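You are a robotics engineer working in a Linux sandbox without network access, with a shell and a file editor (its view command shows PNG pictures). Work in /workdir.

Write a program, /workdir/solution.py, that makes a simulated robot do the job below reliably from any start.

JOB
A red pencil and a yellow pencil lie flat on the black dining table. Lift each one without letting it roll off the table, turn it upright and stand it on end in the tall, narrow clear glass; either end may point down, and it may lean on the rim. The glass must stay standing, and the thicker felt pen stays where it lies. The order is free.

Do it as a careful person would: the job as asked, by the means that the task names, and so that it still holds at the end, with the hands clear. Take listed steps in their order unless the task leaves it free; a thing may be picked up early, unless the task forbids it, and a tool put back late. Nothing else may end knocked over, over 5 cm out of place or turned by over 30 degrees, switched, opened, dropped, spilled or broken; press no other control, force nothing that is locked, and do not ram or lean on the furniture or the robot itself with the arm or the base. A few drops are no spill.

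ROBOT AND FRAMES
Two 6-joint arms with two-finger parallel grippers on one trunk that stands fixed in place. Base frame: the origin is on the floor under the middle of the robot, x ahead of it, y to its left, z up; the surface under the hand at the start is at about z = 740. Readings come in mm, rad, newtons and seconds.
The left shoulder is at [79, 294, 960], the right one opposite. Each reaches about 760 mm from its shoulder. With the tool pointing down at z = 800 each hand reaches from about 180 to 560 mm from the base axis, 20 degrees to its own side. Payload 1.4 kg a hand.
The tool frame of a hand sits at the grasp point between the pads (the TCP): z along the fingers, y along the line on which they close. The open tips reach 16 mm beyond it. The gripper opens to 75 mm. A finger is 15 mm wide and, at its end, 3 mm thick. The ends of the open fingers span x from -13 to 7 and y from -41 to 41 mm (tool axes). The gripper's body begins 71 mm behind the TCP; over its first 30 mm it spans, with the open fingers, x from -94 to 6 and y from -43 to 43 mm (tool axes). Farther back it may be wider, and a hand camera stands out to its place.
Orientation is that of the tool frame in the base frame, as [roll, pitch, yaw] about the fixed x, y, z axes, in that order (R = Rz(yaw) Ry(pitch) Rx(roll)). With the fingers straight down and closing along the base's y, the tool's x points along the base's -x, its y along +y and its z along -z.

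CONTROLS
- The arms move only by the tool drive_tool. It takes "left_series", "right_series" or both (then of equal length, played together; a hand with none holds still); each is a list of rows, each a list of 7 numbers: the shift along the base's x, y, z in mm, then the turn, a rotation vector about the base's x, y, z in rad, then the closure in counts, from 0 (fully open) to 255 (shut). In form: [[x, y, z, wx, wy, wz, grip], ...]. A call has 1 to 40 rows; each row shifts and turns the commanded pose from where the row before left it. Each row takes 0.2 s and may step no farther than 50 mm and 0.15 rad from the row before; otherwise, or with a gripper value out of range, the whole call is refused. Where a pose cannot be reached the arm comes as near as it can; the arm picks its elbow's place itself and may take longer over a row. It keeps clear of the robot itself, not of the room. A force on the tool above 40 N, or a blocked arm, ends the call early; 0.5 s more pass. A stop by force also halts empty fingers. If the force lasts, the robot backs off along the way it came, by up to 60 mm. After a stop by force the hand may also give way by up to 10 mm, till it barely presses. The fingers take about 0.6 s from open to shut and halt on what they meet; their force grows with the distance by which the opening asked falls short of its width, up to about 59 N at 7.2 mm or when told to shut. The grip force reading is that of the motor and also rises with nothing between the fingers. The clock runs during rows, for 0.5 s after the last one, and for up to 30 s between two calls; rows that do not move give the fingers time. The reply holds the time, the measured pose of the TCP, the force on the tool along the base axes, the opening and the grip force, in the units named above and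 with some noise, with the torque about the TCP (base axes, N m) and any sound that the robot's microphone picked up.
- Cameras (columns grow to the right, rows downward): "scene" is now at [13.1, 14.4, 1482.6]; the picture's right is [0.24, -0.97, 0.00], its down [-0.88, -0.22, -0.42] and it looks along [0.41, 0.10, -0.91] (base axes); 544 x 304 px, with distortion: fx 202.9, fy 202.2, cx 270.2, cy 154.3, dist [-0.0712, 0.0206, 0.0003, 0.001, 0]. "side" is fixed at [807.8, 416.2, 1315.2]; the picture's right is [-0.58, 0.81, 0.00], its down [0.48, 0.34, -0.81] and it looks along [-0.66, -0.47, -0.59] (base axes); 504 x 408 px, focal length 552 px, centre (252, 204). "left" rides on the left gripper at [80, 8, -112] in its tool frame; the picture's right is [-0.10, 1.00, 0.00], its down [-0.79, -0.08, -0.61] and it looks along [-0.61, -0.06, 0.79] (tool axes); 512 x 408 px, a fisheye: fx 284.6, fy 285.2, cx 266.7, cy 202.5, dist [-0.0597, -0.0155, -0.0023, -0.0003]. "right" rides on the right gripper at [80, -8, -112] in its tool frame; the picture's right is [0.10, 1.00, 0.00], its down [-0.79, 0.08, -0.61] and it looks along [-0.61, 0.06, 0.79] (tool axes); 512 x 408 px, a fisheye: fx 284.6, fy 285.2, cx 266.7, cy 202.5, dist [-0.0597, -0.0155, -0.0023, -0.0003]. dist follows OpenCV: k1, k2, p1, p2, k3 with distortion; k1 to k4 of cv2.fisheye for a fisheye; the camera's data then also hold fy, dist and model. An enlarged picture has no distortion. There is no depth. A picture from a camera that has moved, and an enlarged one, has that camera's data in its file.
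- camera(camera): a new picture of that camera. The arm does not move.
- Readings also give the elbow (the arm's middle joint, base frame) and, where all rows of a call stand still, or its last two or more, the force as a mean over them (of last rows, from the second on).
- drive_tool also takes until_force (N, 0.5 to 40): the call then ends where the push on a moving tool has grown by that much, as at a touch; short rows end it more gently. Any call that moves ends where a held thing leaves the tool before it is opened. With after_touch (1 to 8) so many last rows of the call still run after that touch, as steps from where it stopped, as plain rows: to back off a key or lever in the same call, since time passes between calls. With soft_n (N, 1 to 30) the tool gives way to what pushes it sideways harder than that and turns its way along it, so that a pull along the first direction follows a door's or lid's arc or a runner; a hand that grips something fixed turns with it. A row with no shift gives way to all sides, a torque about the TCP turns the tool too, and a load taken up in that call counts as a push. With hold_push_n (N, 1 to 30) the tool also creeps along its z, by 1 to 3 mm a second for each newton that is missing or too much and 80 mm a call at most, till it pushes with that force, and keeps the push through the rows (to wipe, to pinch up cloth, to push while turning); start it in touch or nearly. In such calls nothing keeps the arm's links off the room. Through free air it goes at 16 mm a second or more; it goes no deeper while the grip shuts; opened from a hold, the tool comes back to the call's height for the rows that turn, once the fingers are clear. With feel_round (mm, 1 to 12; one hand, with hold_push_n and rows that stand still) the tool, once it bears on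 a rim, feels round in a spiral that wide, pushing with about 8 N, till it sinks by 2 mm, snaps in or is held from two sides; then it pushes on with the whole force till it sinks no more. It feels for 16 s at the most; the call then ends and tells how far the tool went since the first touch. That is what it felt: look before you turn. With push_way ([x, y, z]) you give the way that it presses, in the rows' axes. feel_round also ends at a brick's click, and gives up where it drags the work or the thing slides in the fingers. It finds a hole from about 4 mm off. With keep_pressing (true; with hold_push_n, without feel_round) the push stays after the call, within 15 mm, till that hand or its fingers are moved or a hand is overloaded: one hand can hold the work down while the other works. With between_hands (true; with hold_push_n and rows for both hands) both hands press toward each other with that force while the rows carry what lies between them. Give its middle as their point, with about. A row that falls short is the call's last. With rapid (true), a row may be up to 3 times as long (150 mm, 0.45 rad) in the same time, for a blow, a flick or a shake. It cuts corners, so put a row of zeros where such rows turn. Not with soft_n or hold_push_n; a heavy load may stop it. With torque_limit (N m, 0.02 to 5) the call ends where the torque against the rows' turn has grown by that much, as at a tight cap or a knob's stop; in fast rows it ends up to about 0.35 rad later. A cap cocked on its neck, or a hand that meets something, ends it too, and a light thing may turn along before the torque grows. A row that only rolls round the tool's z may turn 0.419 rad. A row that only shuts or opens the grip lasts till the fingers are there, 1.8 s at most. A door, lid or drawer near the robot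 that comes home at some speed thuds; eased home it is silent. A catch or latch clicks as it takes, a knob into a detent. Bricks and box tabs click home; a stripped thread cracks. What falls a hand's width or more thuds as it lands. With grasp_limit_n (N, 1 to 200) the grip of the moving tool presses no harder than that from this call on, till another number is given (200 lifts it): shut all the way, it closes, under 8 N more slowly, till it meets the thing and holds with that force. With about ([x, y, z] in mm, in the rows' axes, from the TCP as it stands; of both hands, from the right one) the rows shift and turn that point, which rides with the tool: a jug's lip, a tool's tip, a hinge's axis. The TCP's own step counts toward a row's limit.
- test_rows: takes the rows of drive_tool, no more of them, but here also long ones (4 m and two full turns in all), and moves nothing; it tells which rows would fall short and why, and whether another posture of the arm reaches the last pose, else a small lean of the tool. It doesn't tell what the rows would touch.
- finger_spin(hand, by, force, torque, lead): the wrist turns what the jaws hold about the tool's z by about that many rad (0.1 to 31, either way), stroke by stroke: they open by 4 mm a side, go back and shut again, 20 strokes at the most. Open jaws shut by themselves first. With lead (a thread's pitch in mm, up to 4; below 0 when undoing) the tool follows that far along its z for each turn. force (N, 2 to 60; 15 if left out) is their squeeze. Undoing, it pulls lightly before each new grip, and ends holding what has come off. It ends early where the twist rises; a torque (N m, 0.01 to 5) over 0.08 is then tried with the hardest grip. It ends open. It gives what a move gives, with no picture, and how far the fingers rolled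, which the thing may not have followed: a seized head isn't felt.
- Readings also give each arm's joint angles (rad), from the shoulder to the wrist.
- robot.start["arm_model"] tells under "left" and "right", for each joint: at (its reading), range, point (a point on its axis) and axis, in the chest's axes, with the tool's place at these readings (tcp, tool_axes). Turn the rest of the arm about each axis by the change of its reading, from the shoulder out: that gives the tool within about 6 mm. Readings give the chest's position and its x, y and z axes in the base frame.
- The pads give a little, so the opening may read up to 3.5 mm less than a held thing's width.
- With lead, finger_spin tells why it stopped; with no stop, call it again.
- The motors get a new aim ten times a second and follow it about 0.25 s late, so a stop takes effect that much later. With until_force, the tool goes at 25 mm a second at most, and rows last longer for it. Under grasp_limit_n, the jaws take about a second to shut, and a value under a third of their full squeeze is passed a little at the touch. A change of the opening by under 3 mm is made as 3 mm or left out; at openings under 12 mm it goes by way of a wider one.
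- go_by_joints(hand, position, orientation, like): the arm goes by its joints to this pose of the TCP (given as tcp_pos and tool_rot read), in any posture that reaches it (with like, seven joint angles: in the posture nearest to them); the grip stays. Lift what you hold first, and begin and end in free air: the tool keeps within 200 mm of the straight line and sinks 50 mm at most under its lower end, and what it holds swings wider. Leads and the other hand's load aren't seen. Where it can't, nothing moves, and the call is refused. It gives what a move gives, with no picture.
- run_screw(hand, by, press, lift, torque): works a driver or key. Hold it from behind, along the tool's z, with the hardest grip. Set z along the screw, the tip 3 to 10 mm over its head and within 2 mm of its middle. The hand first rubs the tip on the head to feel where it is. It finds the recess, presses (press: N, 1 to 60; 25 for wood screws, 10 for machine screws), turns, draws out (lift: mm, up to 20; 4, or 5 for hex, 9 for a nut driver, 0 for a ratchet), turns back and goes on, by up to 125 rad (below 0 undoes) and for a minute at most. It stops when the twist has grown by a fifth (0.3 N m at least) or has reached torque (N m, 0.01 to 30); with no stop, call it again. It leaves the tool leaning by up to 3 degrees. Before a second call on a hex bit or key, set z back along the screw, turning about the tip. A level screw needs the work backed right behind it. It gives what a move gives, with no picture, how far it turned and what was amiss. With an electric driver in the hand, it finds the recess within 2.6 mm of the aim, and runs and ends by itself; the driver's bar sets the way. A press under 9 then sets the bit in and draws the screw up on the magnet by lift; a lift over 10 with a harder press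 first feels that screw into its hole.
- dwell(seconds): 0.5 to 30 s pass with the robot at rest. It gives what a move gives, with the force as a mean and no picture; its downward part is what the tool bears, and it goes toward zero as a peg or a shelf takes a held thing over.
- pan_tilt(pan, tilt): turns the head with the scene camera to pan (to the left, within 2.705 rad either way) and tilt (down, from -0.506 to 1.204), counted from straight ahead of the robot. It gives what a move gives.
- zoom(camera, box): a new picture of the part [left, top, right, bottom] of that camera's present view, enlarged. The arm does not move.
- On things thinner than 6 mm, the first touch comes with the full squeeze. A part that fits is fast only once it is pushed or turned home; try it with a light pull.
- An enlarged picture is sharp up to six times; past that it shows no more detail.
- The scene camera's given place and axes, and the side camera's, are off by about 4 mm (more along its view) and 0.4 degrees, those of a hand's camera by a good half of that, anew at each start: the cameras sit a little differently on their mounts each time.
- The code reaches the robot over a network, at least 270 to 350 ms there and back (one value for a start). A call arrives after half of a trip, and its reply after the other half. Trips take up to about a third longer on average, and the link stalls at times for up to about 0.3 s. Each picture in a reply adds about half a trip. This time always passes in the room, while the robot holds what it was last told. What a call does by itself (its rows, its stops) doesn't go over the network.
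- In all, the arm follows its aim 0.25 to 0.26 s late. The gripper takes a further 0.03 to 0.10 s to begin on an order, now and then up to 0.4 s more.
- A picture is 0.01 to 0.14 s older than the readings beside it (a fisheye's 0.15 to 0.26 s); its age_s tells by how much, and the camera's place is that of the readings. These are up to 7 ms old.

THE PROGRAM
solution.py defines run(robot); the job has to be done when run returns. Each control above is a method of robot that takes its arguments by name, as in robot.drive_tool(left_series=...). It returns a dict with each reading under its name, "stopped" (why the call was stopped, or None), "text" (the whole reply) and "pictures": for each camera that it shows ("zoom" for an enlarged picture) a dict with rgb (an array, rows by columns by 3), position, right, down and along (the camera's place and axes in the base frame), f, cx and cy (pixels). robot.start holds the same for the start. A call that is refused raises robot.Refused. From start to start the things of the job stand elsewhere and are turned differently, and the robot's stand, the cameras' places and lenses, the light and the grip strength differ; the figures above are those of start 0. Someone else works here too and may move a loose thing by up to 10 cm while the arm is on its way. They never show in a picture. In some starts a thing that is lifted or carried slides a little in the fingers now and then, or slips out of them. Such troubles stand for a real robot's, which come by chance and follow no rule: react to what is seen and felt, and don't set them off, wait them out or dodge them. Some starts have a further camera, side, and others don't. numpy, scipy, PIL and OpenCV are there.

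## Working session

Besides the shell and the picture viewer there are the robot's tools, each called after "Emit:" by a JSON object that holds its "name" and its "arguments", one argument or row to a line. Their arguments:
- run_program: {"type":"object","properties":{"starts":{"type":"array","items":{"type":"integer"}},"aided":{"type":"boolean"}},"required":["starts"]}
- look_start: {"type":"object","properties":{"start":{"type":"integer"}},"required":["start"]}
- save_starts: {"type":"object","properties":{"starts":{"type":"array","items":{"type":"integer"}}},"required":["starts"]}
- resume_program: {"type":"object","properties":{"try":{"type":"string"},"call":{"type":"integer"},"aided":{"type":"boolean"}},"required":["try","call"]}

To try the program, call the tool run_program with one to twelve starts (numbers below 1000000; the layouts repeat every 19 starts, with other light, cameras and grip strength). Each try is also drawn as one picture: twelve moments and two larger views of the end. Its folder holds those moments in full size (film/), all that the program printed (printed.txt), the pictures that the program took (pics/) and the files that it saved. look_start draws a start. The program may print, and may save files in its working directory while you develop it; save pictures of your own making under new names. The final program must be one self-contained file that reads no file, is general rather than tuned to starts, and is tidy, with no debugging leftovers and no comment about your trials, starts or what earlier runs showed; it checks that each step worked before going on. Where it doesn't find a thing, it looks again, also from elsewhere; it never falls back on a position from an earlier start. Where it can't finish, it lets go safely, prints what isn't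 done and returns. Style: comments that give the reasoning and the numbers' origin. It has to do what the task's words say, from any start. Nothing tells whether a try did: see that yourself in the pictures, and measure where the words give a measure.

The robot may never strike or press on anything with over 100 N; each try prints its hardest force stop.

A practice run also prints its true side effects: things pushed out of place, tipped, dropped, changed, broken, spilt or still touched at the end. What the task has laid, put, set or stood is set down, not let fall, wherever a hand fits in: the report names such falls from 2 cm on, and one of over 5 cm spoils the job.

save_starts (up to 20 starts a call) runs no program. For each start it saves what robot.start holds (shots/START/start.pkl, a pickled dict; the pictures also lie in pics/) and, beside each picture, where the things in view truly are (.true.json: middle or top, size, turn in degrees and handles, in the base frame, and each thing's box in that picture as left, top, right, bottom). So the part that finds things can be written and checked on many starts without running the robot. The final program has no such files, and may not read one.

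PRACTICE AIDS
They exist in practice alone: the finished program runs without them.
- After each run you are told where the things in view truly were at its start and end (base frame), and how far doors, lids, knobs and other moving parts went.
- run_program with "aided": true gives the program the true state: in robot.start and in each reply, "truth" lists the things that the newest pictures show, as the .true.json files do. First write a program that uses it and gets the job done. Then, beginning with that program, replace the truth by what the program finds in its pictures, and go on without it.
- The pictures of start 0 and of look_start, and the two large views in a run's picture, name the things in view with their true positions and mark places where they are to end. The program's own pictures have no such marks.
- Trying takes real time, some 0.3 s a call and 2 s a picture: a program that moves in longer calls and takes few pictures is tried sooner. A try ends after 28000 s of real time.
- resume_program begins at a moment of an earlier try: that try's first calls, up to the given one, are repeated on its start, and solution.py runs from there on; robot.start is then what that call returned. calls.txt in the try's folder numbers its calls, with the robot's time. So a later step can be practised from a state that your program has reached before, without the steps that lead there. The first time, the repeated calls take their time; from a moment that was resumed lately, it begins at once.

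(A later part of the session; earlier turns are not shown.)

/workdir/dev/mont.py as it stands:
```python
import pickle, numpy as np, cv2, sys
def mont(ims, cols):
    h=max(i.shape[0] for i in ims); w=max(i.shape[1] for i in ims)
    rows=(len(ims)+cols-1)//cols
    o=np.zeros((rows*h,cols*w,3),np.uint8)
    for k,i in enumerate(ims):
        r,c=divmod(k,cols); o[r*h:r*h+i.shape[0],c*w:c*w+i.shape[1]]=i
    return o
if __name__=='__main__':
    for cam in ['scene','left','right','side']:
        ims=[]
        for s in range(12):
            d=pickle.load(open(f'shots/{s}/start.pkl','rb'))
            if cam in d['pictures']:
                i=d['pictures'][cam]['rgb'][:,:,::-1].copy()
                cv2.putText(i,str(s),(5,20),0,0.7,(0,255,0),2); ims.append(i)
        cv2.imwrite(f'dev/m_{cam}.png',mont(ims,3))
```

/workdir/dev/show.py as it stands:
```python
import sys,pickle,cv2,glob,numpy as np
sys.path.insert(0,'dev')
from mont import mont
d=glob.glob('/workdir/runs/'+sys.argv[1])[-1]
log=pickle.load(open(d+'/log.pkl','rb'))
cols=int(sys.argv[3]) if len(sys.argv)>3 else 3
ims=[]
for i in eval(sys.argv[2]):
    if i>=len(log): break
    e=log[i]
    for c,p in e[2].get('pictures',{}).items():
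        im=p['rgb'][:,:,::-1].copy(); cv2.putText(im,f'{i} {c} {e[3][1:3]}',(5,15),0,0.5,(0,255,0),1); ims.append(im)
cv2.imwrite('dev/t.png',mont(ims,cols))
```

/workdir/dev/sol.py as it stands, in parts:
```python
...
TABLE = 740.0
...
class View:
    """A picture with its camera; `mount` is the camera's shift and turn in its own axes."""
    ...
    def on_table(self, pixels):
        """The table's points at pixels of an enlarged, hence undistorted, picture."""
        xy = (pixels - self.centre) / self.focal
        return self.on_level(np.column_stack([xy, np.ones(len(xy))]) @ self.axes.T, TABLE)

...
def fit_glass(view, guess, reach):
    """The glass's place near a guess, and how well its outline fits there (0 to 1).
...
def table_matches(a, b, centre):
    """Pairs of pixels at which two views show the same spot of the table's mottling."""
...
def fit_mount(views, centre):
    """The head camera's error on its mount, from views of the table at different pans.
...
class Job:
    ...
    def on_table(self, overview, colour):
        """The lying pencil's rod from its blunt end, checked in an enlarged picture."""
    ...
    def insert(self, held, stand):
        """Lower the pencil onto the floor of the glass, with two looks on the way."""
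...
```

Emit:
{"name": "run_program", "arguments": {
  "starts": [131,132,133,134,135,136,137,138,139,140,141,142],
  "aided": true
}}

```text
start 131: the program ran to its end; ended at 313 s after 207 calls; force stops 0; side effects: none; picture: runs/011_start131/film.png
truly, at the start (base frame, mm): coloured pencil middle [470.0, 165.0, 744.0], turned -90.0 degrees; tall glass top [540.0, -5.0, 749.0], turned -90.0 degrees; coloured pencil middle [470.0, -175.0, 744.0], turned -90.0 degrees; tall glass middle [540.0, -5.0, 810.0], turned -90.0 degrees; felt pen middle [640.0, -155.0, 746.0], turned -90.0 degrees
truly, at the end (base frame, mm): coloured pencil middle [545.0, -15.0, 827.0], turned 136.0 degrees; tall glass top [540.0, -5.0, 749.0], turned -90.0 degrees; coloured pencil middle [556.0, 2.0, 829.0], turned 29.0 degrees; tall glass middle [540.0, -5.0, 810.0], turned -90.0 degrees; felt pen middle [640.0, -155.0, 746.0], turned -90.0 degrees
red pencil: it is no longer where it was
Both pencils stand in the glass.

start 132: the program ran to its end; ended at 311 s after 200 calls; force stops 0; side effects: none; picture: runs/011_start132/film.png
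truly, at the start (base frame, mm): coloured pencil middle [420.0, 165.0, 744.0], turned -90.0 degrees; tall glass top [490.0, -5.0, 749.0], turned -90.0 degrees; coloured pencil middle [420.0, -175.0, 744.0], turned -90.0 degrees; tall glass middle [490.0, -5.0, 810.0], turned -90.0 degrees; felt pen middle [590.0, -155.0, 746.0], turned -90.0 degrees; backpack middle [550.0, 389.0, 622.0]
truly, at the end (base frame, mm): coloured pencil middle [505.0, -15.0, 829.0], turned 135.0 degrees; tall glass top [490.0, -5.0, 749.0], turned -91.0 degrees; coloured pencil middle [495.0, 4.0, 827.0], turned 60.0 degrees; tall glass middle [490.0, -5.0, 810.0], turned -91.0 degrees; felt pen middle [590.0, -155.0, 746.0], turned -90.0 degrees
yellow pencil: it cannot be lined up with the glass
Both pencils stand in the glass.

start 133: the program ran to its end; ended at 249 s after 159 calls; force stops 0; side effects: none; picture: runs/011_start133/film.png
truly, at the start (base frame, mm): coloured pencil middle [370.0, 215.0, 744.0], turned -90.0 degrees; tall glass top [411.0, 73.0, 749.0], turned 2.0 degrees; coloured pencil middle [370.0, -125.0, 744.0], turned -90.0 degrees; tall glass middle [411.0, 73.0, 810.0], turned 2.0 degrees; felt pen middle [540.0, -105.0, 746.0], turned -90.0 degrees
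truly, at the end (base frame, mm): coloured pencil middle [422.0, 69.0, 828.0], turned -10.0 degrees; tall glass top [411.0, 73.0, 749.0], turned 2.0 degrees; coloured pencil middle [425.0, 84.0, 829.0], turned 41.0 degrees; tall glass middle [411.0, 73.0, 810.0], turned 2.0 degrees; felt pen middle [540.0, -105.0, 746.0], turned -90.0 degrees
red pencil: stopped in row 7 (left hand): the held thing left the tool
Both pencils stand in the glass.

start 134: the program ran to its end; ended at 301 s after 203 calls; force stops 0; side effects: none; picture: runs/011_start134/film.png
truly, at the start (base frame, mm): coloured pencil middle [470.0, 115.0, 744.0], turned -90.0 degrees; tall glass top [513.0, -31.0, 749.0], turned -174.0 degrees; coloured pencil middle [470.0, -225.0, 744.0], turned -90.0 degrees; tall glass middle [513.0, -31.0, 810.0], turned -174.0 degrees; felt pen middle [640.0, -205.0, 746.0], turned -90.0 degrees; backpack middle [600.0, 339.0, 622.0]
truly, at the end (base frame, mm): coloured pencil middle [520.0, -41.0, 827.0], turned 148.0 degrees; tall glass top [513.0, -31.0, 749.0], turned -174.0 degrees; coloured pencil middle [530.0, -25.0, 829.0], turned 30.0 degrees; tall glass middle [513.0, -31.0, 810.0], turned -174.0 degrees; felt pen middle [640.0, -205.0, 746.0], turned -90.0 degrees
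red pencil: it is no longer where it was
Both pencils stand in the glass.

start 135: the program ran to its end; ended at 270 s after 165 calls; force stops 0; side effects: none; picture: runs/011_start135/film.png
truly, at the start (base frame, mm): coloured pencil middle [420.0, 165.0, 744.0], turned -90.0 degrees; tall glass top [488.0, 17.0, 749.0], turned 88.0 degrees; coloured pencil middle [420.0, -175.0, 744.0], turned -90.0 degrees; tall glass middle [488.0, 17.0, 810.0], turned 88.0 degrees; felt pen middle [590.0, -155.0, 746.0], turned -90.0 degrees; backpack middle [550.0, 389.0, 622.0]
truly, at the end (base frame, mm): coloured pencil middle [504.0, 12.0, 828.0], turned 169.0 degrees; tall glass top [488.0, 17.0, 749.0], turned 88.0 degrees; coloured pencil middle [499.0, 18.0, 828.0], turned 5.0 degrees; tall glass middle [488.0, 17.0, 810.0], turned 88.0 degrees; felt pen middle [590.0, -155.0, 746.0], turned -90.0 degrees
yellow pencil: it has turned in the fingers
Both pencils stand in the glass.

start 136: the program ran to its end; ended at 212 s after 138 calls; force stops 0; side effects: none; picture: runs/011_start136/film.png
truly, at the start (base frame, mm): coloured pencil middle [470.0, 115.0, 744.0], turned -90.0 degrees; tall glass top [493.0, -31.0, 749.0], turned 5.0 degrees; coloured pencil middle [470.0, -225.0, 744.0], turned -90.0 degrees; tall glass middle [493.0, -31.0, 810.0], turned 5.0 degrees; felt pen middle [640.0, -205.0, 746.0], turned -90.0 degrees
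truly, at the end (base frame, mm): coloured pencil middle [509.0, -39.0, 829.0], turned 157.0 degrees; tall glass top [493.0, -31.0, 749.0], turned 6.0 degrees; coloured pencil middle [504.0, -24.0, 828.0], turned 22.0 degrees; tall glass middle [493.0, -31.0, 810.0], turned 6.0 degrees; felt pen middle [640.0, -205.0, 746.0], turned -90.0 degrees
Both pencils stand in the glass.

start 137: the program ran to its end; ended at 431 s after 276 calls; force stops 0; side effects: none; picture: runs/011_start137/film.png
truly, at the start (base frame, mm): coloured pencil middle [420.0, 115.0, 744.0], turned -90.0 degrees; tall glass top [409.0, -28.0, 749.0], turned -93.0 degrees; coloured pencil middle [420.0, -225.0, 744.0], turned -90.0 degrees; tall glass middle [409.0, -28.0, 810.0], turned -93.0 degrees; felt pen middle [590.0, -205.0, 746.0], turned -90.0 degrees
truly, at the end (base frame, mm): coloured pencil middle [410.0, -44.0, 828.0], turned 107.0 degrees; tall glass top [409.0, -28.0, 749.0], turned -93.0 degrees; coloured pencil middle [426.0, -22.0, 829.0], turned 18.0 degrees; tall glass middle [409.0, -28.0, 810.0], turned -93.0 degrees; felt pen middle [590.0, -205.0, 746.0], turned -90.0 degrees
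red pencil: it is no longer where it was
red pencil: stopped in row 5 (left hand): the held thing left the tool
Both pencils stand in the glass.

start 138: the program ran to its end; ended at 202 s after 129 calls; force stops 0; side effects: none; picture: runs/011_start138/film.png
truly, at the start (base frame, mm): coloured pencil middle [370.0, 115.0, 744.0], turned -90.0 degrees; tall glass top [446.0, -27.0, 749.0], turned 89.0 degrees; coloured pencil middle [370.0, -225.0, 744.0], turned -90.0 degrees; tall glass middle [446.0, -27.0, 810.0], turned 89.0 degrees; felt pen middle [540.0, -205.0, 746.0], turned -90.0 degrees
truly, at the end (base frame, mm): coloured pencil middle [461.0, -33.0, 829.0], turned 153.0 degrees; tall glass top [446.0, -27.0, 749.0], turned 89.0 degrees; coloured pencil middle [458.0, -24.0, 828.0], turned -10.0 degrees; felt pen middle [540.0, -205.0, 746.0], turned -90.0 degrees; tall glass middle [446.0, -27.0, 810.0], turned 89.0 degrees; backpack middle [500.0, 339.0, 622.0]
Both pencils stand in the glass.

start 139: the program ran to its end; ended at 288 s after 186 calls; force stops 0; side effects: none; picture: runs/011_start139/film.png
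truly, at the start (base frame, mm): coloured pencil middle [370.0, 215.0, 744.0], turned -90.0 degrees; tall glass top [420.0, 68.0, 749.0], turned -2.0 degrees; coloured pencil middle [370.0, -125.0, 744.0], turned -90.0 degrees; tall glass middle [420.0, 68.0, 810.0], turned -2.0 degrees; felt pen middle [540.0, -105.0, 746.0], turned -90.0 degrees
truly, at the end (base frame, mm): coloured pencil middle [426.0, 57.0, 827.0], turned 138.0 degrees; tall glass top [420.0, 68.0, 749.0], turned -2.0 degrees; coloured pencil middle [437.0, 74.0, 829.0], turned 23.0 degrees; tall glass middle [420.0, 68.0, 810.0], turned -2.0 degrees; felt pen middle [540.0, -105.0, 746.0], turned -90.0 degrees
red pencil: it is no longer where it was
red pencil: stopped in row 6 (left hand): the held thing left the tool
Both pencils stand in the glass.

start 140: the program ran to its end; ended at 46 s after 36 calls; force stops 0; side effects: none; picture: runs/011_start140/film.png
truly, at the start (base frame, mm): coloured pencil middle [420.0, 165.0, 744.0], turned -90.0 degrees; tall glass top [465.0, 24.0, 749.0], turned -179.0 degrees; coloured pencil middle [420.0, -175.0, 744.0], turned -90.0 degrees; tall glass middle [465.0, 24.0, 810.0], turned -179.0 degrees; felt pen middle [590.0, -155.0, 746.0], turned -90.0 degrees
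truly, at the end (base frame, mm): coloured pencil middle [420.0, 165.0, 744.0], turned -90.0 degrees; tall glass top [465.0, 24.0, 749.0], turned -179.0 degrees; coloured pencil middle [420.0, -175.0, 744.0], turned -90.0 degrees; tall glass middle [465.0, 24.0, 810.0], turned -179.0 degrees; felt pen middle [590.0, -155.0, 746.0], turned -90.0 degrees
Cannot go on: the views of the glass do not agree.
Not done: the yellow pencil is not seen standing in the glass.
Not done: the red pencil is not seen standing in the glass.

start 141: the program ran to its end; ended at 377 s after 250 calls; force stops 0; side effects: none; picture: runs/011_start141/film.png
truly, at the start (base frame, mm): coloured pencil middle [370.0, 165.0, 744.0], turned -90.0 degrees; tall glass top [444.0, 21.0, 749.0], turned 92.0 degrees; coloured pencil middle [370.0, -175.0, 744.0], turned -90.0 degrees; tall glass middle [444.0, 21.0, 810.0], turned 92.0 degrees; felt pen middle [540.0, -155.0, 746.0], turned -90.0 degrees
truly, at the end (base frame, mm): coloured pencil middle [453.0, 14.0, 828.0], turned -25.0 degrees; tall glass top [444.0, 21.0, 749.0], turned 92.0 degrees; coloured pencil middle [458.0, 31.0, 829.0], turned 32.0 degrees; tall glass middle [444.0, 21.0, 810.0], turned 92.0 degrees; felt pen middle [540.0, -155.0, 746.0], turned -90.0 degrees; backpack middle [500.0, 389.0, 622.0]
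red pencil: it is no longer where it was
red pencil: it cannot be lined up with the glass
Both pencils stand in the glass.

start 142: the program ran to its end; ended at 207 s after 137 calls; force stops 0; side effects: none; picture: runs/011_start142/film.png
truly, at the start (base frame, mm): coloured pencil middle [420.0, 115.0, 744.0], turned -90.0 degrees; tall glass top [478.0, -33.0, 749.0], turned 3.0 degrees; coloured pencil middle [420.0, -225.0, 744.0], turned -90.0 degrees; tall glass middle [478.0, -33.0, 810.0], turned 3.0 degrees; felt pen middle [590.0, -205.0, 746.0], turned -90.0 degrees; backpack middle [550.0, 339.0, 622.0]
truly, at the end (base frame, mm): coloured pencil middle [493.0, -41.0, 829.0], turned 158.0 degrees; tall glass top [478.0, -33.0, 749.0], turned 3.0 degrees; coloured pencil middle [489.0, -32.0, 828.0], turned -9.0 degrees; tall glass middle [478.0, -33.0, 810.0], turned 3.0 degrees; felt pen middle [590.0, -205.0, 746.0], turned -90.0 degrees
Both pencils stand in the glass.
```

```bash
cd /workdir; python dev/tr.py '011_start140' 0 200 60 v; python dev/show.py '011_start140' "[8,9,11,13,14,16,18,19,21,23,24,26]" 4
```

```text
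0 star  
1 driv park l n1 g0 p[ 297.3  154.9 1006.7] lag[0.1 0.2 0. ] w75.1 F[ 0.5  0.4 -0.9] 
2 driv park l n5 g0 p[ 301.   300.7 1000. ] lag[1.  0.7 0. ] w75.1 F[3.7 0.2 1.6] 
3 go_b park 
4 driv park r n1 g0 p[ 356.3 -170.5  952.2] lag[-0.6 -0.9 -2.8] w75.1 F[ 1.2  0.3 -1.3] 
5 driv park r n5 g0 p[ 302. -300.  999.] lag[ 2.  0. -1.] w75.1 F[-2.7 -0.1 -1.6] 
6 go_b park 
7 pan_ calibrate.find_glass.overviews {'pan': 0.0, 'tilt': 1.0}
8 zoom calibrate.find_glass.overviews [420 165 744]y-90t0 [ 420 -175  744]y-90t0
9 zoom calibrate.find_glass [420 165 744]y-90t0 [ 420 -175  744]y-90t0
10 pan_ calibrate {'pan': 1.1500000000000026, 'tilt': 1.0000000000000004}
11 zoom calibrate [420 165 744]y-90t0 [ 420 -175  744]y-90t0
12 pan_ calibrate {'pan': -1.0499999999999996, 'tilt': 1.0000000000000004}
13 zoom calibrate [420 165 744]y-90t0 [ 420 -175  744]y-90t0
14 zoom calibrate.look_at_glass [420 165 744]y-90t0 [ 420 -175  744]y-90t0
15 pan_ calibrate.look_at_glass {'pan': 1.1500000000000026, 'tilt': 1.0000000000000004}
16 zoom calibrate.look_at_glass [420 165 744]y-90t0 [ 420 -175  744]y-90t0
17 pan_ calibrate.find_glass.overviews {'pan': 0.0, 'tilt': 1.0}
18 zoom calibrate.find_glass.overviews [420 165 744]y-90t0 [ 420 -175  744]y-90t0
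19 zoom calibrate.find_glass [420 165 744]y-90t0 [ 420 -175  744]y-90t0
20 pan_ calibrate {'pan': 1.1500000000000026, 'tilt': 1.0000000000000004}
21 zoom calibrate [420 165 744]y-90t0 [ 420 -175  744]y-90t0
22 pan_ calibrate {'pan': -1.0499999999999996, 'tilt': 1.0000000000000004}
23 zoom calibrate [420 165 744]y-90t0 [ 420 -175  744]y-90t0
24 zoom calibrate.look_at_glass [420 165 744]y-90t0 [ 420 -175  744]y-90t0
25 pan_ calibrate.look_at_glass {'pan': 1.1500000000000026, 'tilt': 1.0000000000000004}
26 zoom calibrate.look_at_glass [420 165 744]y-90t0 [ 420 -175  744]y-90t0
27 pan_ calibrate.find_glass.overviews {'pan': 0.0, 'tilt': 1.0}
28 zoom calibrate.find_glass.overviews [420 165 744]y-90t0 [ 420 -175  744]y-90t0
29 zoom calibrate.find_glass [420 165 744]y-90t0 [ 420 -175  744]y-90t0
30 pan_ calibrate {'pan': 1.1500000000000026, 'tilt': 1.0000000000000004}
31 zoom calibrate [420 165 744]y-90t0 [ 420 -175  744]y-90t0
32 pan_ calibrate {'pan': -1.0499999999999996, 'tilt': 1.0000000000000004}
33 zoom calibrate [420 165 744]y-90t0 [ 420 -175  744]y-90t0
34 zoom calibrate.look_at_glass [420 165 744]y-90t0 [ 420 -175  744]y-90t0
35 pan_ calibrate.look_at_glass {'pan': 1.1500000000000026, 'tilt': 1.0000000000000004}
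36 zoom calibrate.look_at_glass [420 165 744]y-90t0 [ 420 -175  744]y-90t0
```

View /workdir/dev/t.png

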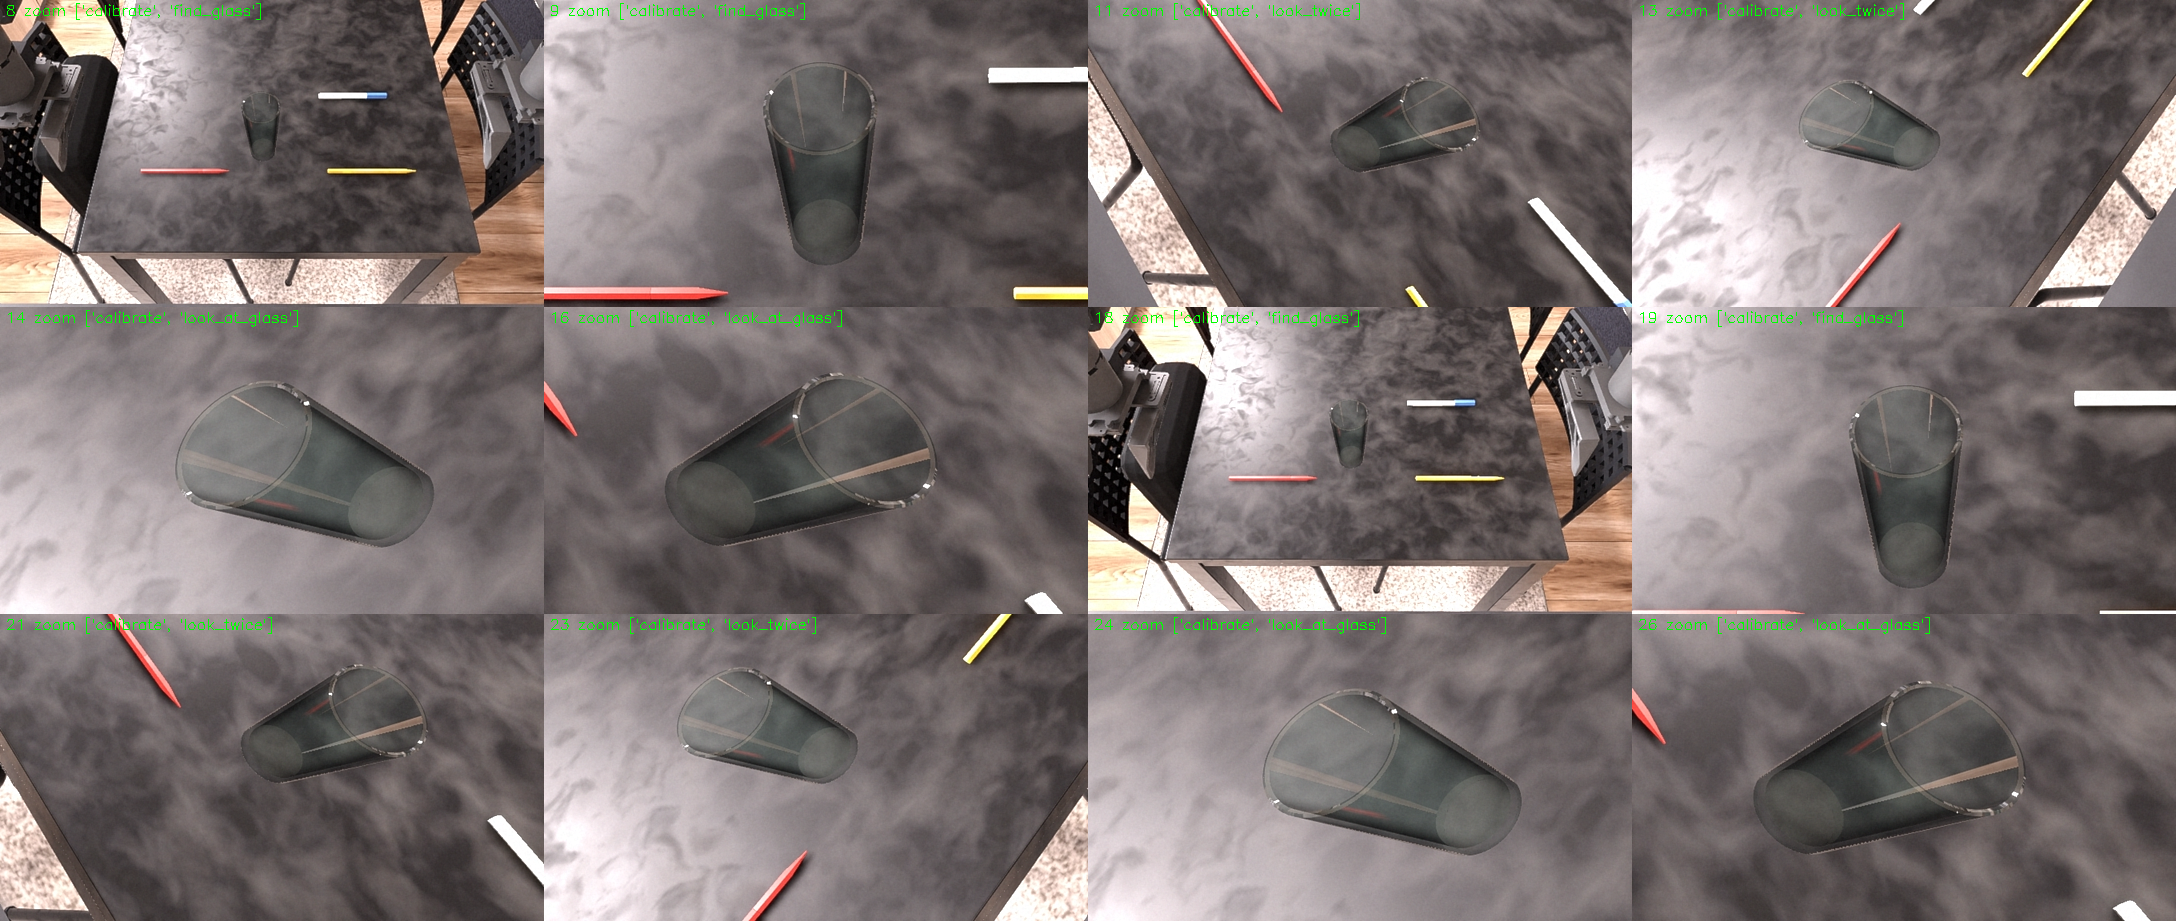

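```bash
cd /workdir; cat > dev/rp.py <<'EOF'
"""helpers for new-format logs"""
import sys,glob,pickle,numpy as np,importlib
sys.path.insert(0,'/workdir/dev')
import sol
from sol import *
np.set_printoptions(precision=2,suppress=True,linewidth=200)
def load(g):
    d=sorted(glob.glob('/workdir/runs/'+g))[-1]
    return pickle.load(open(d+'/log.pkl','rb'))
def truth(log,i,name):
    return [t for t in log[i][2].get('truth',[]) if t['name']==name]
def glass_truth(log):
    for e in log:
        for t in e[2].get('truth',[]):
            if t['name']=='tall glass' and 'centre' in t: return np.array(t['centre'])*[1,1,0]
def pic(log,i):
    return list(log[i][2]['pictures'].values())[0]
def mount_of(log):
    idx=[i for i,e in enumerate(log) if e[0]=='zoom']
    a=[i for i in idx if 'overviews' in log[i][3]][0]
    b=[i for i in idx if log[i][3][-3:-1]==['calibrate','look_twice'] or [x for x in log[i][3] if x not in('<listcomp>','look','look_twice','do','_run')]==['calibrate']][:2]
    return fit_mount([View(pic(log,i)) for i in [a]+b],glass_truth(log))
EOF
cat > dev/t20.py <<'EOF'
from rp import *
log=load('011_start140')
print(log[8][2]['truth'])
m=mount_of(log); print(m*[1,1,1,1000,1000,1000])
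g=glass_truth(log)
for i in (9,14,16,24,26,34,36):
    print(i,fit_glass(View(pic(log,i),m),g,25),g)
EOF
cd dev; python t20.py
```

```text
[{'name': 'coloured pencil', 'centre': [420.0, 165.0, 744.0], 'size': [160.0, 8.0, 7.0], 'yaw': -90.0, 'tilt': 0, 'foot_top_z': [740.0, 747.0]}, {'name': 'tall glass', 'top': [465.0, 24.0, 749.0], 'size': [32.0, 32.0], 'yaw': -179.0}, {'name': 'coloured pencil', 'centre': [420.0, -175.0, 744.0], 'size': [160.0, 8.0, 7.0], 'yaw': -90.0, 'tilt': 0, 'foot_top_z': [740.0, 747.0]}, {'name': 'tall glass', 'centre': [465.0, 24.0, 810.0], 'size': [64.0, 62.0, 140.0], 'yaw': -179.0, 'tilt': 0, 'foot_top_z': [740.0, 881.0]}, {'name': 'felt pen', 'centre': [590.0, -155.0, 746.0], 'size': [135.0, 12.0, 11.0], 'yaw': -90.0, 'tilt': 0, 'foot_top_z': [740.0, 751.0]}]
[ -0.01 464.27 595.18 588.79  -2.33  -1.43]
9 (array([438.5,  -2.5,   0. ]), np.float32(0.0)) [465.  24.   0.]
14 (array([438.5,  -2.5,   0. ]), np.float32(0.0)) [465.  24.   0.]
16 (array([438.5,  -2.5,   0. ]), np.float32(0.0)) [465.  24.   0.]
24 (array([438.5,  -2.5,   0. ]), np.float32(0.0)) [465.  24.   0.]
26 (array([438.5,  -2.5,   0. ]), np.float32(0.0)) [465.  24.   0.]
34 (array([438.5,  -2.5,   0. ]), np.float32(0.0)) [465.  24.   0.]
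36 (array([438.5,  -2.5,   0. ]), np.float32(0.0)) [465.  24.   0.]
```

```bash
cd /workdir/dev; cat > t21.py <<'EOF'
from rp import *
spread = np.array([3, 3, 5, 0.007, 0.007, 0.007])
def views_of(log):
    idx=[i for i,e in enumerate(log) if e[0]=='zoom']
    a=[i for i in idx if 'overviews' in log[i][3]][0]
    b=[i for i in idx if [x for x in log[i][3] if x not in('<listcomp>','look','look_twice','do','_run')]==['calibrate']][:2]
    return [View(pic(log,i)) for i in [a]+b]
for d in sorted(glob.glob('/workdir/runs/01[01]_*')):
    log=load(d.split('/')[-1]); views=views_of(log); g=glass_truth(log)
    pairs = [(i, j, table_matches(views[i], views[j], g)) for i in range(len(views)) for j in range(i)]
    def gaps(error):
        moved = [View(view.picture, error * spread) for view in views]
        return np.vstack([moved[i].on_table(pixels[:, 0]) - moved[j].on_table(pixels[:, 1]) for i, j, pixels in pairs])[:,:2]
    def misfit(error, scale):
        return np.r_[gaps(error).ravel() / scale, 0.5 * error]
    o=[]
    for kw in ({},dict(bounds=(-4,4))):
        error = np.zeros(6)
        for scale in (3.0, 1.0, 0.3):
            error = least_squares(misfit, error, loss="cauchy", args=(scale,),**kw).x
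        o.append(error)
    gg=np.linalg.norm(gaps(error),axis=1)
    print(d[-3:],[len(p[2]) for p in pairs],o[0],o[1],np.percentile(gg,[50,75,90]),np.median(np.linalg.norm(gaps(np.zeros(6)),axis=1)).round(1))
    gi=[i for i,e in enumerate(log) if e[0]=='zoom' and 'look_at_glass' in e[3]][:2]
    print('    ',[(p-g,round(float(s),2)) for p,s in (fit_glass(View(pic(log,i),error*spread),g,25) for i in gi)])
EOF
python t21.py
```

```text
126 [162, 207, 94] [ 0.75  1.35  0.38  0.63 -0.16 -0.44] [ 0.75  1.35  0.38  0.63 -0.16 -0.44] [0.23 0.45 1.57] 4.5
     [(array([-1.5,  0.9,  0. ]), 0.59), (array([-1.1,  0.9,  0. ]), 0.68)]
128 [201, 216, 132] [ 0.14 -1.34  0.31 -1.18  0.41  0.54] [ 0.14 -1.34  0.31 -1.18  0.41  0.54] [0.29 0.71 3.19] 3.2
     [(array([3.1, 0.1, 0. ]), 0.74), (array([ 3.5, -0.1,  0. ]), 0.9)]
129 [201, 171, 104] [ 0.02 -0.3  -0.75 -0.77 -0.51 -1.19] [ 0.02 -0.3  -0.75 -0.77 -0.51 -1.19] [0.35 0.63 1.41] 7.3
     [(array([-0.5,  1.3,  0. ]), 0.7), (array([-0.5,  1.3,  0. ]), 0.75)]
130 [196, 194, 112] [ 1.22  0.52  1.03  0.63  0.43 -0.61] [ 1.22  0.52  1.03  0.63  0.43 -0.61] [0.21 0.44 1.09] 11.3
     [(array([-5.1,  1.1,  0. ]), 0.66), (array([-4.7,  1.1,  0. ]), 0.77)]
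131 [206, 186, 109] [ 0.16  0.64 -0.07 -1.25 -1.46 -1.25] [ 0.16  0.64 -0.07 -1.25 -1.46 -1.25] [0.34 0.63 1.37] 8.7
     [(array([0.1, 1.1, 0. ]), 0.72), (array([0.3, 1.3, 0. ]), 0.78)]
132 [223, 188, 123] [ 0.37  0.86 -1.26 -0.73 -0.26 -0.54] [ 0.37  0.86 -1.26 -0.73 -0.26 -0.54] [0.3  0.56 1.74] 10.4
     [(array([-1.7,  0.9,  0. ]), 0.66), (array([-1.5,  0.7,  0. ]), 0.73)]
133 [205, 242, 130] [ 0.49 -0.54 -1.76  0.59  0.44  0.06] [ 0.49 -0.54 -1.76  0.59  0.44  0.06] [0.21 0.56 2.2 ] 3.8
     [(array([-0.1, -0.5,  0. ]), 0.72), (array([ 0.5, -0.7,  0. ]), 0.84)]
134 [222, 177, 118] [-0.35 -0.15 -0.33 -0.08  0.15 -0.9 ] [-0.35 -0.15 -0.33 -0.08  0.15 -0.9 ] [0.25 0.47 0.98] 4.7
     [(array([-1.7, -0.7,  0. ]), 0.61), (array([-1.5, -0.7,  0. ]), 0.69)]
135 [209, 186, 98] [-0.09  1.34  0.65 -0.51 -1.22 -0.13] [-0.09  1.34  0.65 -0.51 -1.22 -0.13] [0.24 0.52 1.47] 7.7
     [(array([-1.5,  0.3,  0. ]), 0.78), (array([-0.9,  0.5,  0. ]), 0.86)]
136 [199, 177, 110] [1.51 0.34 0.8  0.96 0.53 0.18] [1.51 0.34 0.8  0.96 0.53 0.18] [0.22 0.62 1.5 ] 9.8
     [(array([-2.9,  0.9,  0. ]), 0.7), (array([-2.3,  0.9,  0. ]), 0.83)]
137 [196, 182, 131] [-0.52  1.3  -0.45  0.16 -0.7  -0.3 ] [-0.52  1.3  -0.45  0.16 -0.7  -0.3 ] [0.27 0.65 2.87] 6.0
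     [(array([1.7, 1.1, 0. ]), 0.8), (array([1.7, 0.7, 0. ]), 0.89)]
138 [208, 201, 127] [ 0.55  0.9   0.09 -0.17  0.55  0.  ] [ 0.55  0.9   0.09 -0.17  0.55  0.  ] [0.17 0.41 0.87] 5.6
     [(array([-4.3,  1.5,  0. ]), 0.7), (array([-4.3,  1.3,  0. ]), 0.78)]
139 [197, 226, 118] [ 0.3  -0.62  0.49  0.26 -0.16 -0.53] [ 0.3  -0.62  0.49  0.26 -0.16 -0.53] [0.29 0.49 1.25] 5.4
     [(array([1.1, 0.7, 0. ]), 0.71), (array([1.5, 0.7, 0. ]), 0.83)]
140 [191, 216, 117] [ -0.   154.76 119.04  84.11  -0.33  -0.2 ] [ 0.18  4.    3.75 -0.76 -0.85 -0.41] [0.27 0.53 1.27] 3.5
     [(array([-11.3,   1.1,   0. ]), 0.42), (array([-11.9,   0.7,   0. ]), 0.49)]
141 [202, 216, 121] [ 0.09 -0.06  0.09 -0.2   0.16  0.8 ] [ 0.09 -0.06  0.09 -0.2   0.16  0.8 ] [0.24 0.38 0.97] 2.8
     [(array([-0.5,  1.3,  0. ]), 0.72), (array([-0.1,  1.5,  0. ]), 0.87)]
142 [212, 218, 133] [ 0.54  1.09 -1.54 -0.06 -0.17  0.04] [ 0.54  1.09 -1.54 -0.06 -0.17  0.04] [0.17 0.51 1.15] 7.8
     [(array([-2.1,  2.9,  0. ]), 0.84), (array([-1.9,  2.7,  0. ]), 0.87)]
```

```bash
cd /workdir/dev; cat > t22.py <<'EOF'
from rp import *
spread = np.array([3, 3, 5, 0.007, 0.007, 0.007])
def views_of(log):
    idx=[i for i,e in enumerate(log) if e[0]=='zoom']
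    a=[i for i in idx if 'overviews' in log[i][3]][0]
    b=[i for i in idx if [x for x in log[i][3] if x not in('<listcomp>','look','look_twice','do','_run')]==['calibrate']][:2]
    return [View(pic(log,i)) for i in [a]+b]
res={}
for d in sorted(glob.glob('/workdir/runs/01[01]_*')):
    log=load(d.split('/')[-1]); views=views_of(log); g=glass_truth(log)
    pairs = [(i, j, table_matches(views[i], views[j], g)) for i in range(len(views)) for j in range(i)]
    gi=[i for i,e in enumerate(log) if e[0]=='zoom' and 'look_at_glass' in e[3]][:2]
    def misfit(error, scale, w):
        moved = [View(view.picture, error * spread) for view in views]
        gaps=np.vstack([moved[i].on_table(pixels[:, 0]) - moved[j].on_table(pixels[:, 1]) for i, j, pixels in pairs])[:,:2].ravel()
        gaps=gaps/scale*(views[0].place[2]-TABLE)/(moved[0].place[2]-TABLE)
        return np.r_[np.sign(gaps)*np.sqrt(np.log1p(gaps**2)), w * error]
    for w in (0.5,1,2,3):
        error = np.zeros(6)
        for scale in (3.0, 1.0, 0.3):
            error = least_squares(misfit, error, args=(scale,w)).x
        f=[fit_glass(View(pic(log,i),error*spread),g,10) for i in gi]
        res.setdefault(w,[]).append([*(f[0][0]/2+f[1][0]/2-g)[:2],np.linalg.norm(f[0][0]-f[1][0]),f[0][1],f[1][1]])
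        if w==2: print(d[-3:],error,np.array(res[w][-1]))
for w in res:
    a=np.array(res[w]); print(w,a.mean(0),a.std(0),np.abs(a).max(0))
EOF
python t22.py
```

```text
126 [ 0.74  1.27  0.36  0.62 -0.15 -0.43] [-0.7   0.4   1.08  0.59  0.68]
128 [ 0.12 -1.34  0.28 -1.17  0.4   0.5 ] [3.4  0.2  0.28 0.75 0.89]
129 [ 0.01 -0.27 -0.74 -0.77 -0.49 -1.17] [-0.5   1.3   0.    0.71  0.76]
130 [ 1.22  0.36  0.95  0.61  0.43 -0.6 ] [-4.3   1.1   0.4   0.67  0.78]
131 [ 0.13  0.61 -0.08 -1.26 -1.42 -1.23] [0.3  1.1  0.   0.72 0.78]
132 [ 0.37  0.81 -1.28 -0.74 -0.25 -0.53] [-1.5   0.7   0.4   0.66  0.74]
133 [ 0.47 -0.51 -1.72  0.58  0.44  0.05] [ 0.   -0.7   0.6   0.72  0.84]
134 [-0.35 -0.15 -0.33 -0.08  0.16 -0.89] [-1.5  -0.8   0.45  0.61  0.69]
135 [-0.09  1.21  0.6  -0.54 -1.2  -0.11] [-0.9   0.4   0.45  0.78  0.86]
136 [1.51 0.22 0.76 0.94 0.52 0.17] [-2.2   1.    0.63  0.71  0.83]
137 [-0.52  1.14 -0.61  0.18 -0.66 -0.23] [2.3  0.6  0.2  0.8  0.89]
138 [ 0.57  0.72 -0.02 -0.19  0.53 -0.01] [-3.7   1.3   0.    0.7   0.79]
139 [ 0.31 -0.63  0.47  0.26 -0.16 -0.52] [1.4  0.7  0.6  0.71 0.83]
140 [ 0.3  -0.35  0.42 -0.75 -0.47  0.19] [ 2.1  -1.    0.2   0.7   0.82]
141 [ 0.1  -0.07  0.09 -0.2   0.15  0.8 ] [-0.3   1.4   0.45  0.72  0.87]
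142 [ 0.54  1.02 -1.57 -0.07 -0.17  0.05] [-1.8   2.8   0.63  0.84  0.87]
0.5 [-0.53  0.85  0.37  0.71  0.81] [2.21 0.8  0.15 0.06 0.07] [4.7  2.8  0.6  0.84 0.9 ]
1 [-0.57  0.73  0.39  0.71  0.81] [2.14 0.87 0.19 0.06 0.07] [4.7  2.8  0.63 0.84 0.9 ]
2 [-0.49  0.66  0.4   0.71  0.81] [2.03 0.92 0.28 0.06 0.07] [4.3  2.8  1.08 0.84 0.89]
3 [-0.41  0.61  0.41  0.71  0.81] [1.96 0.93 0.2  0.06 0.07] [3.9  2.7  1.02 0.84 0.9 ]
```

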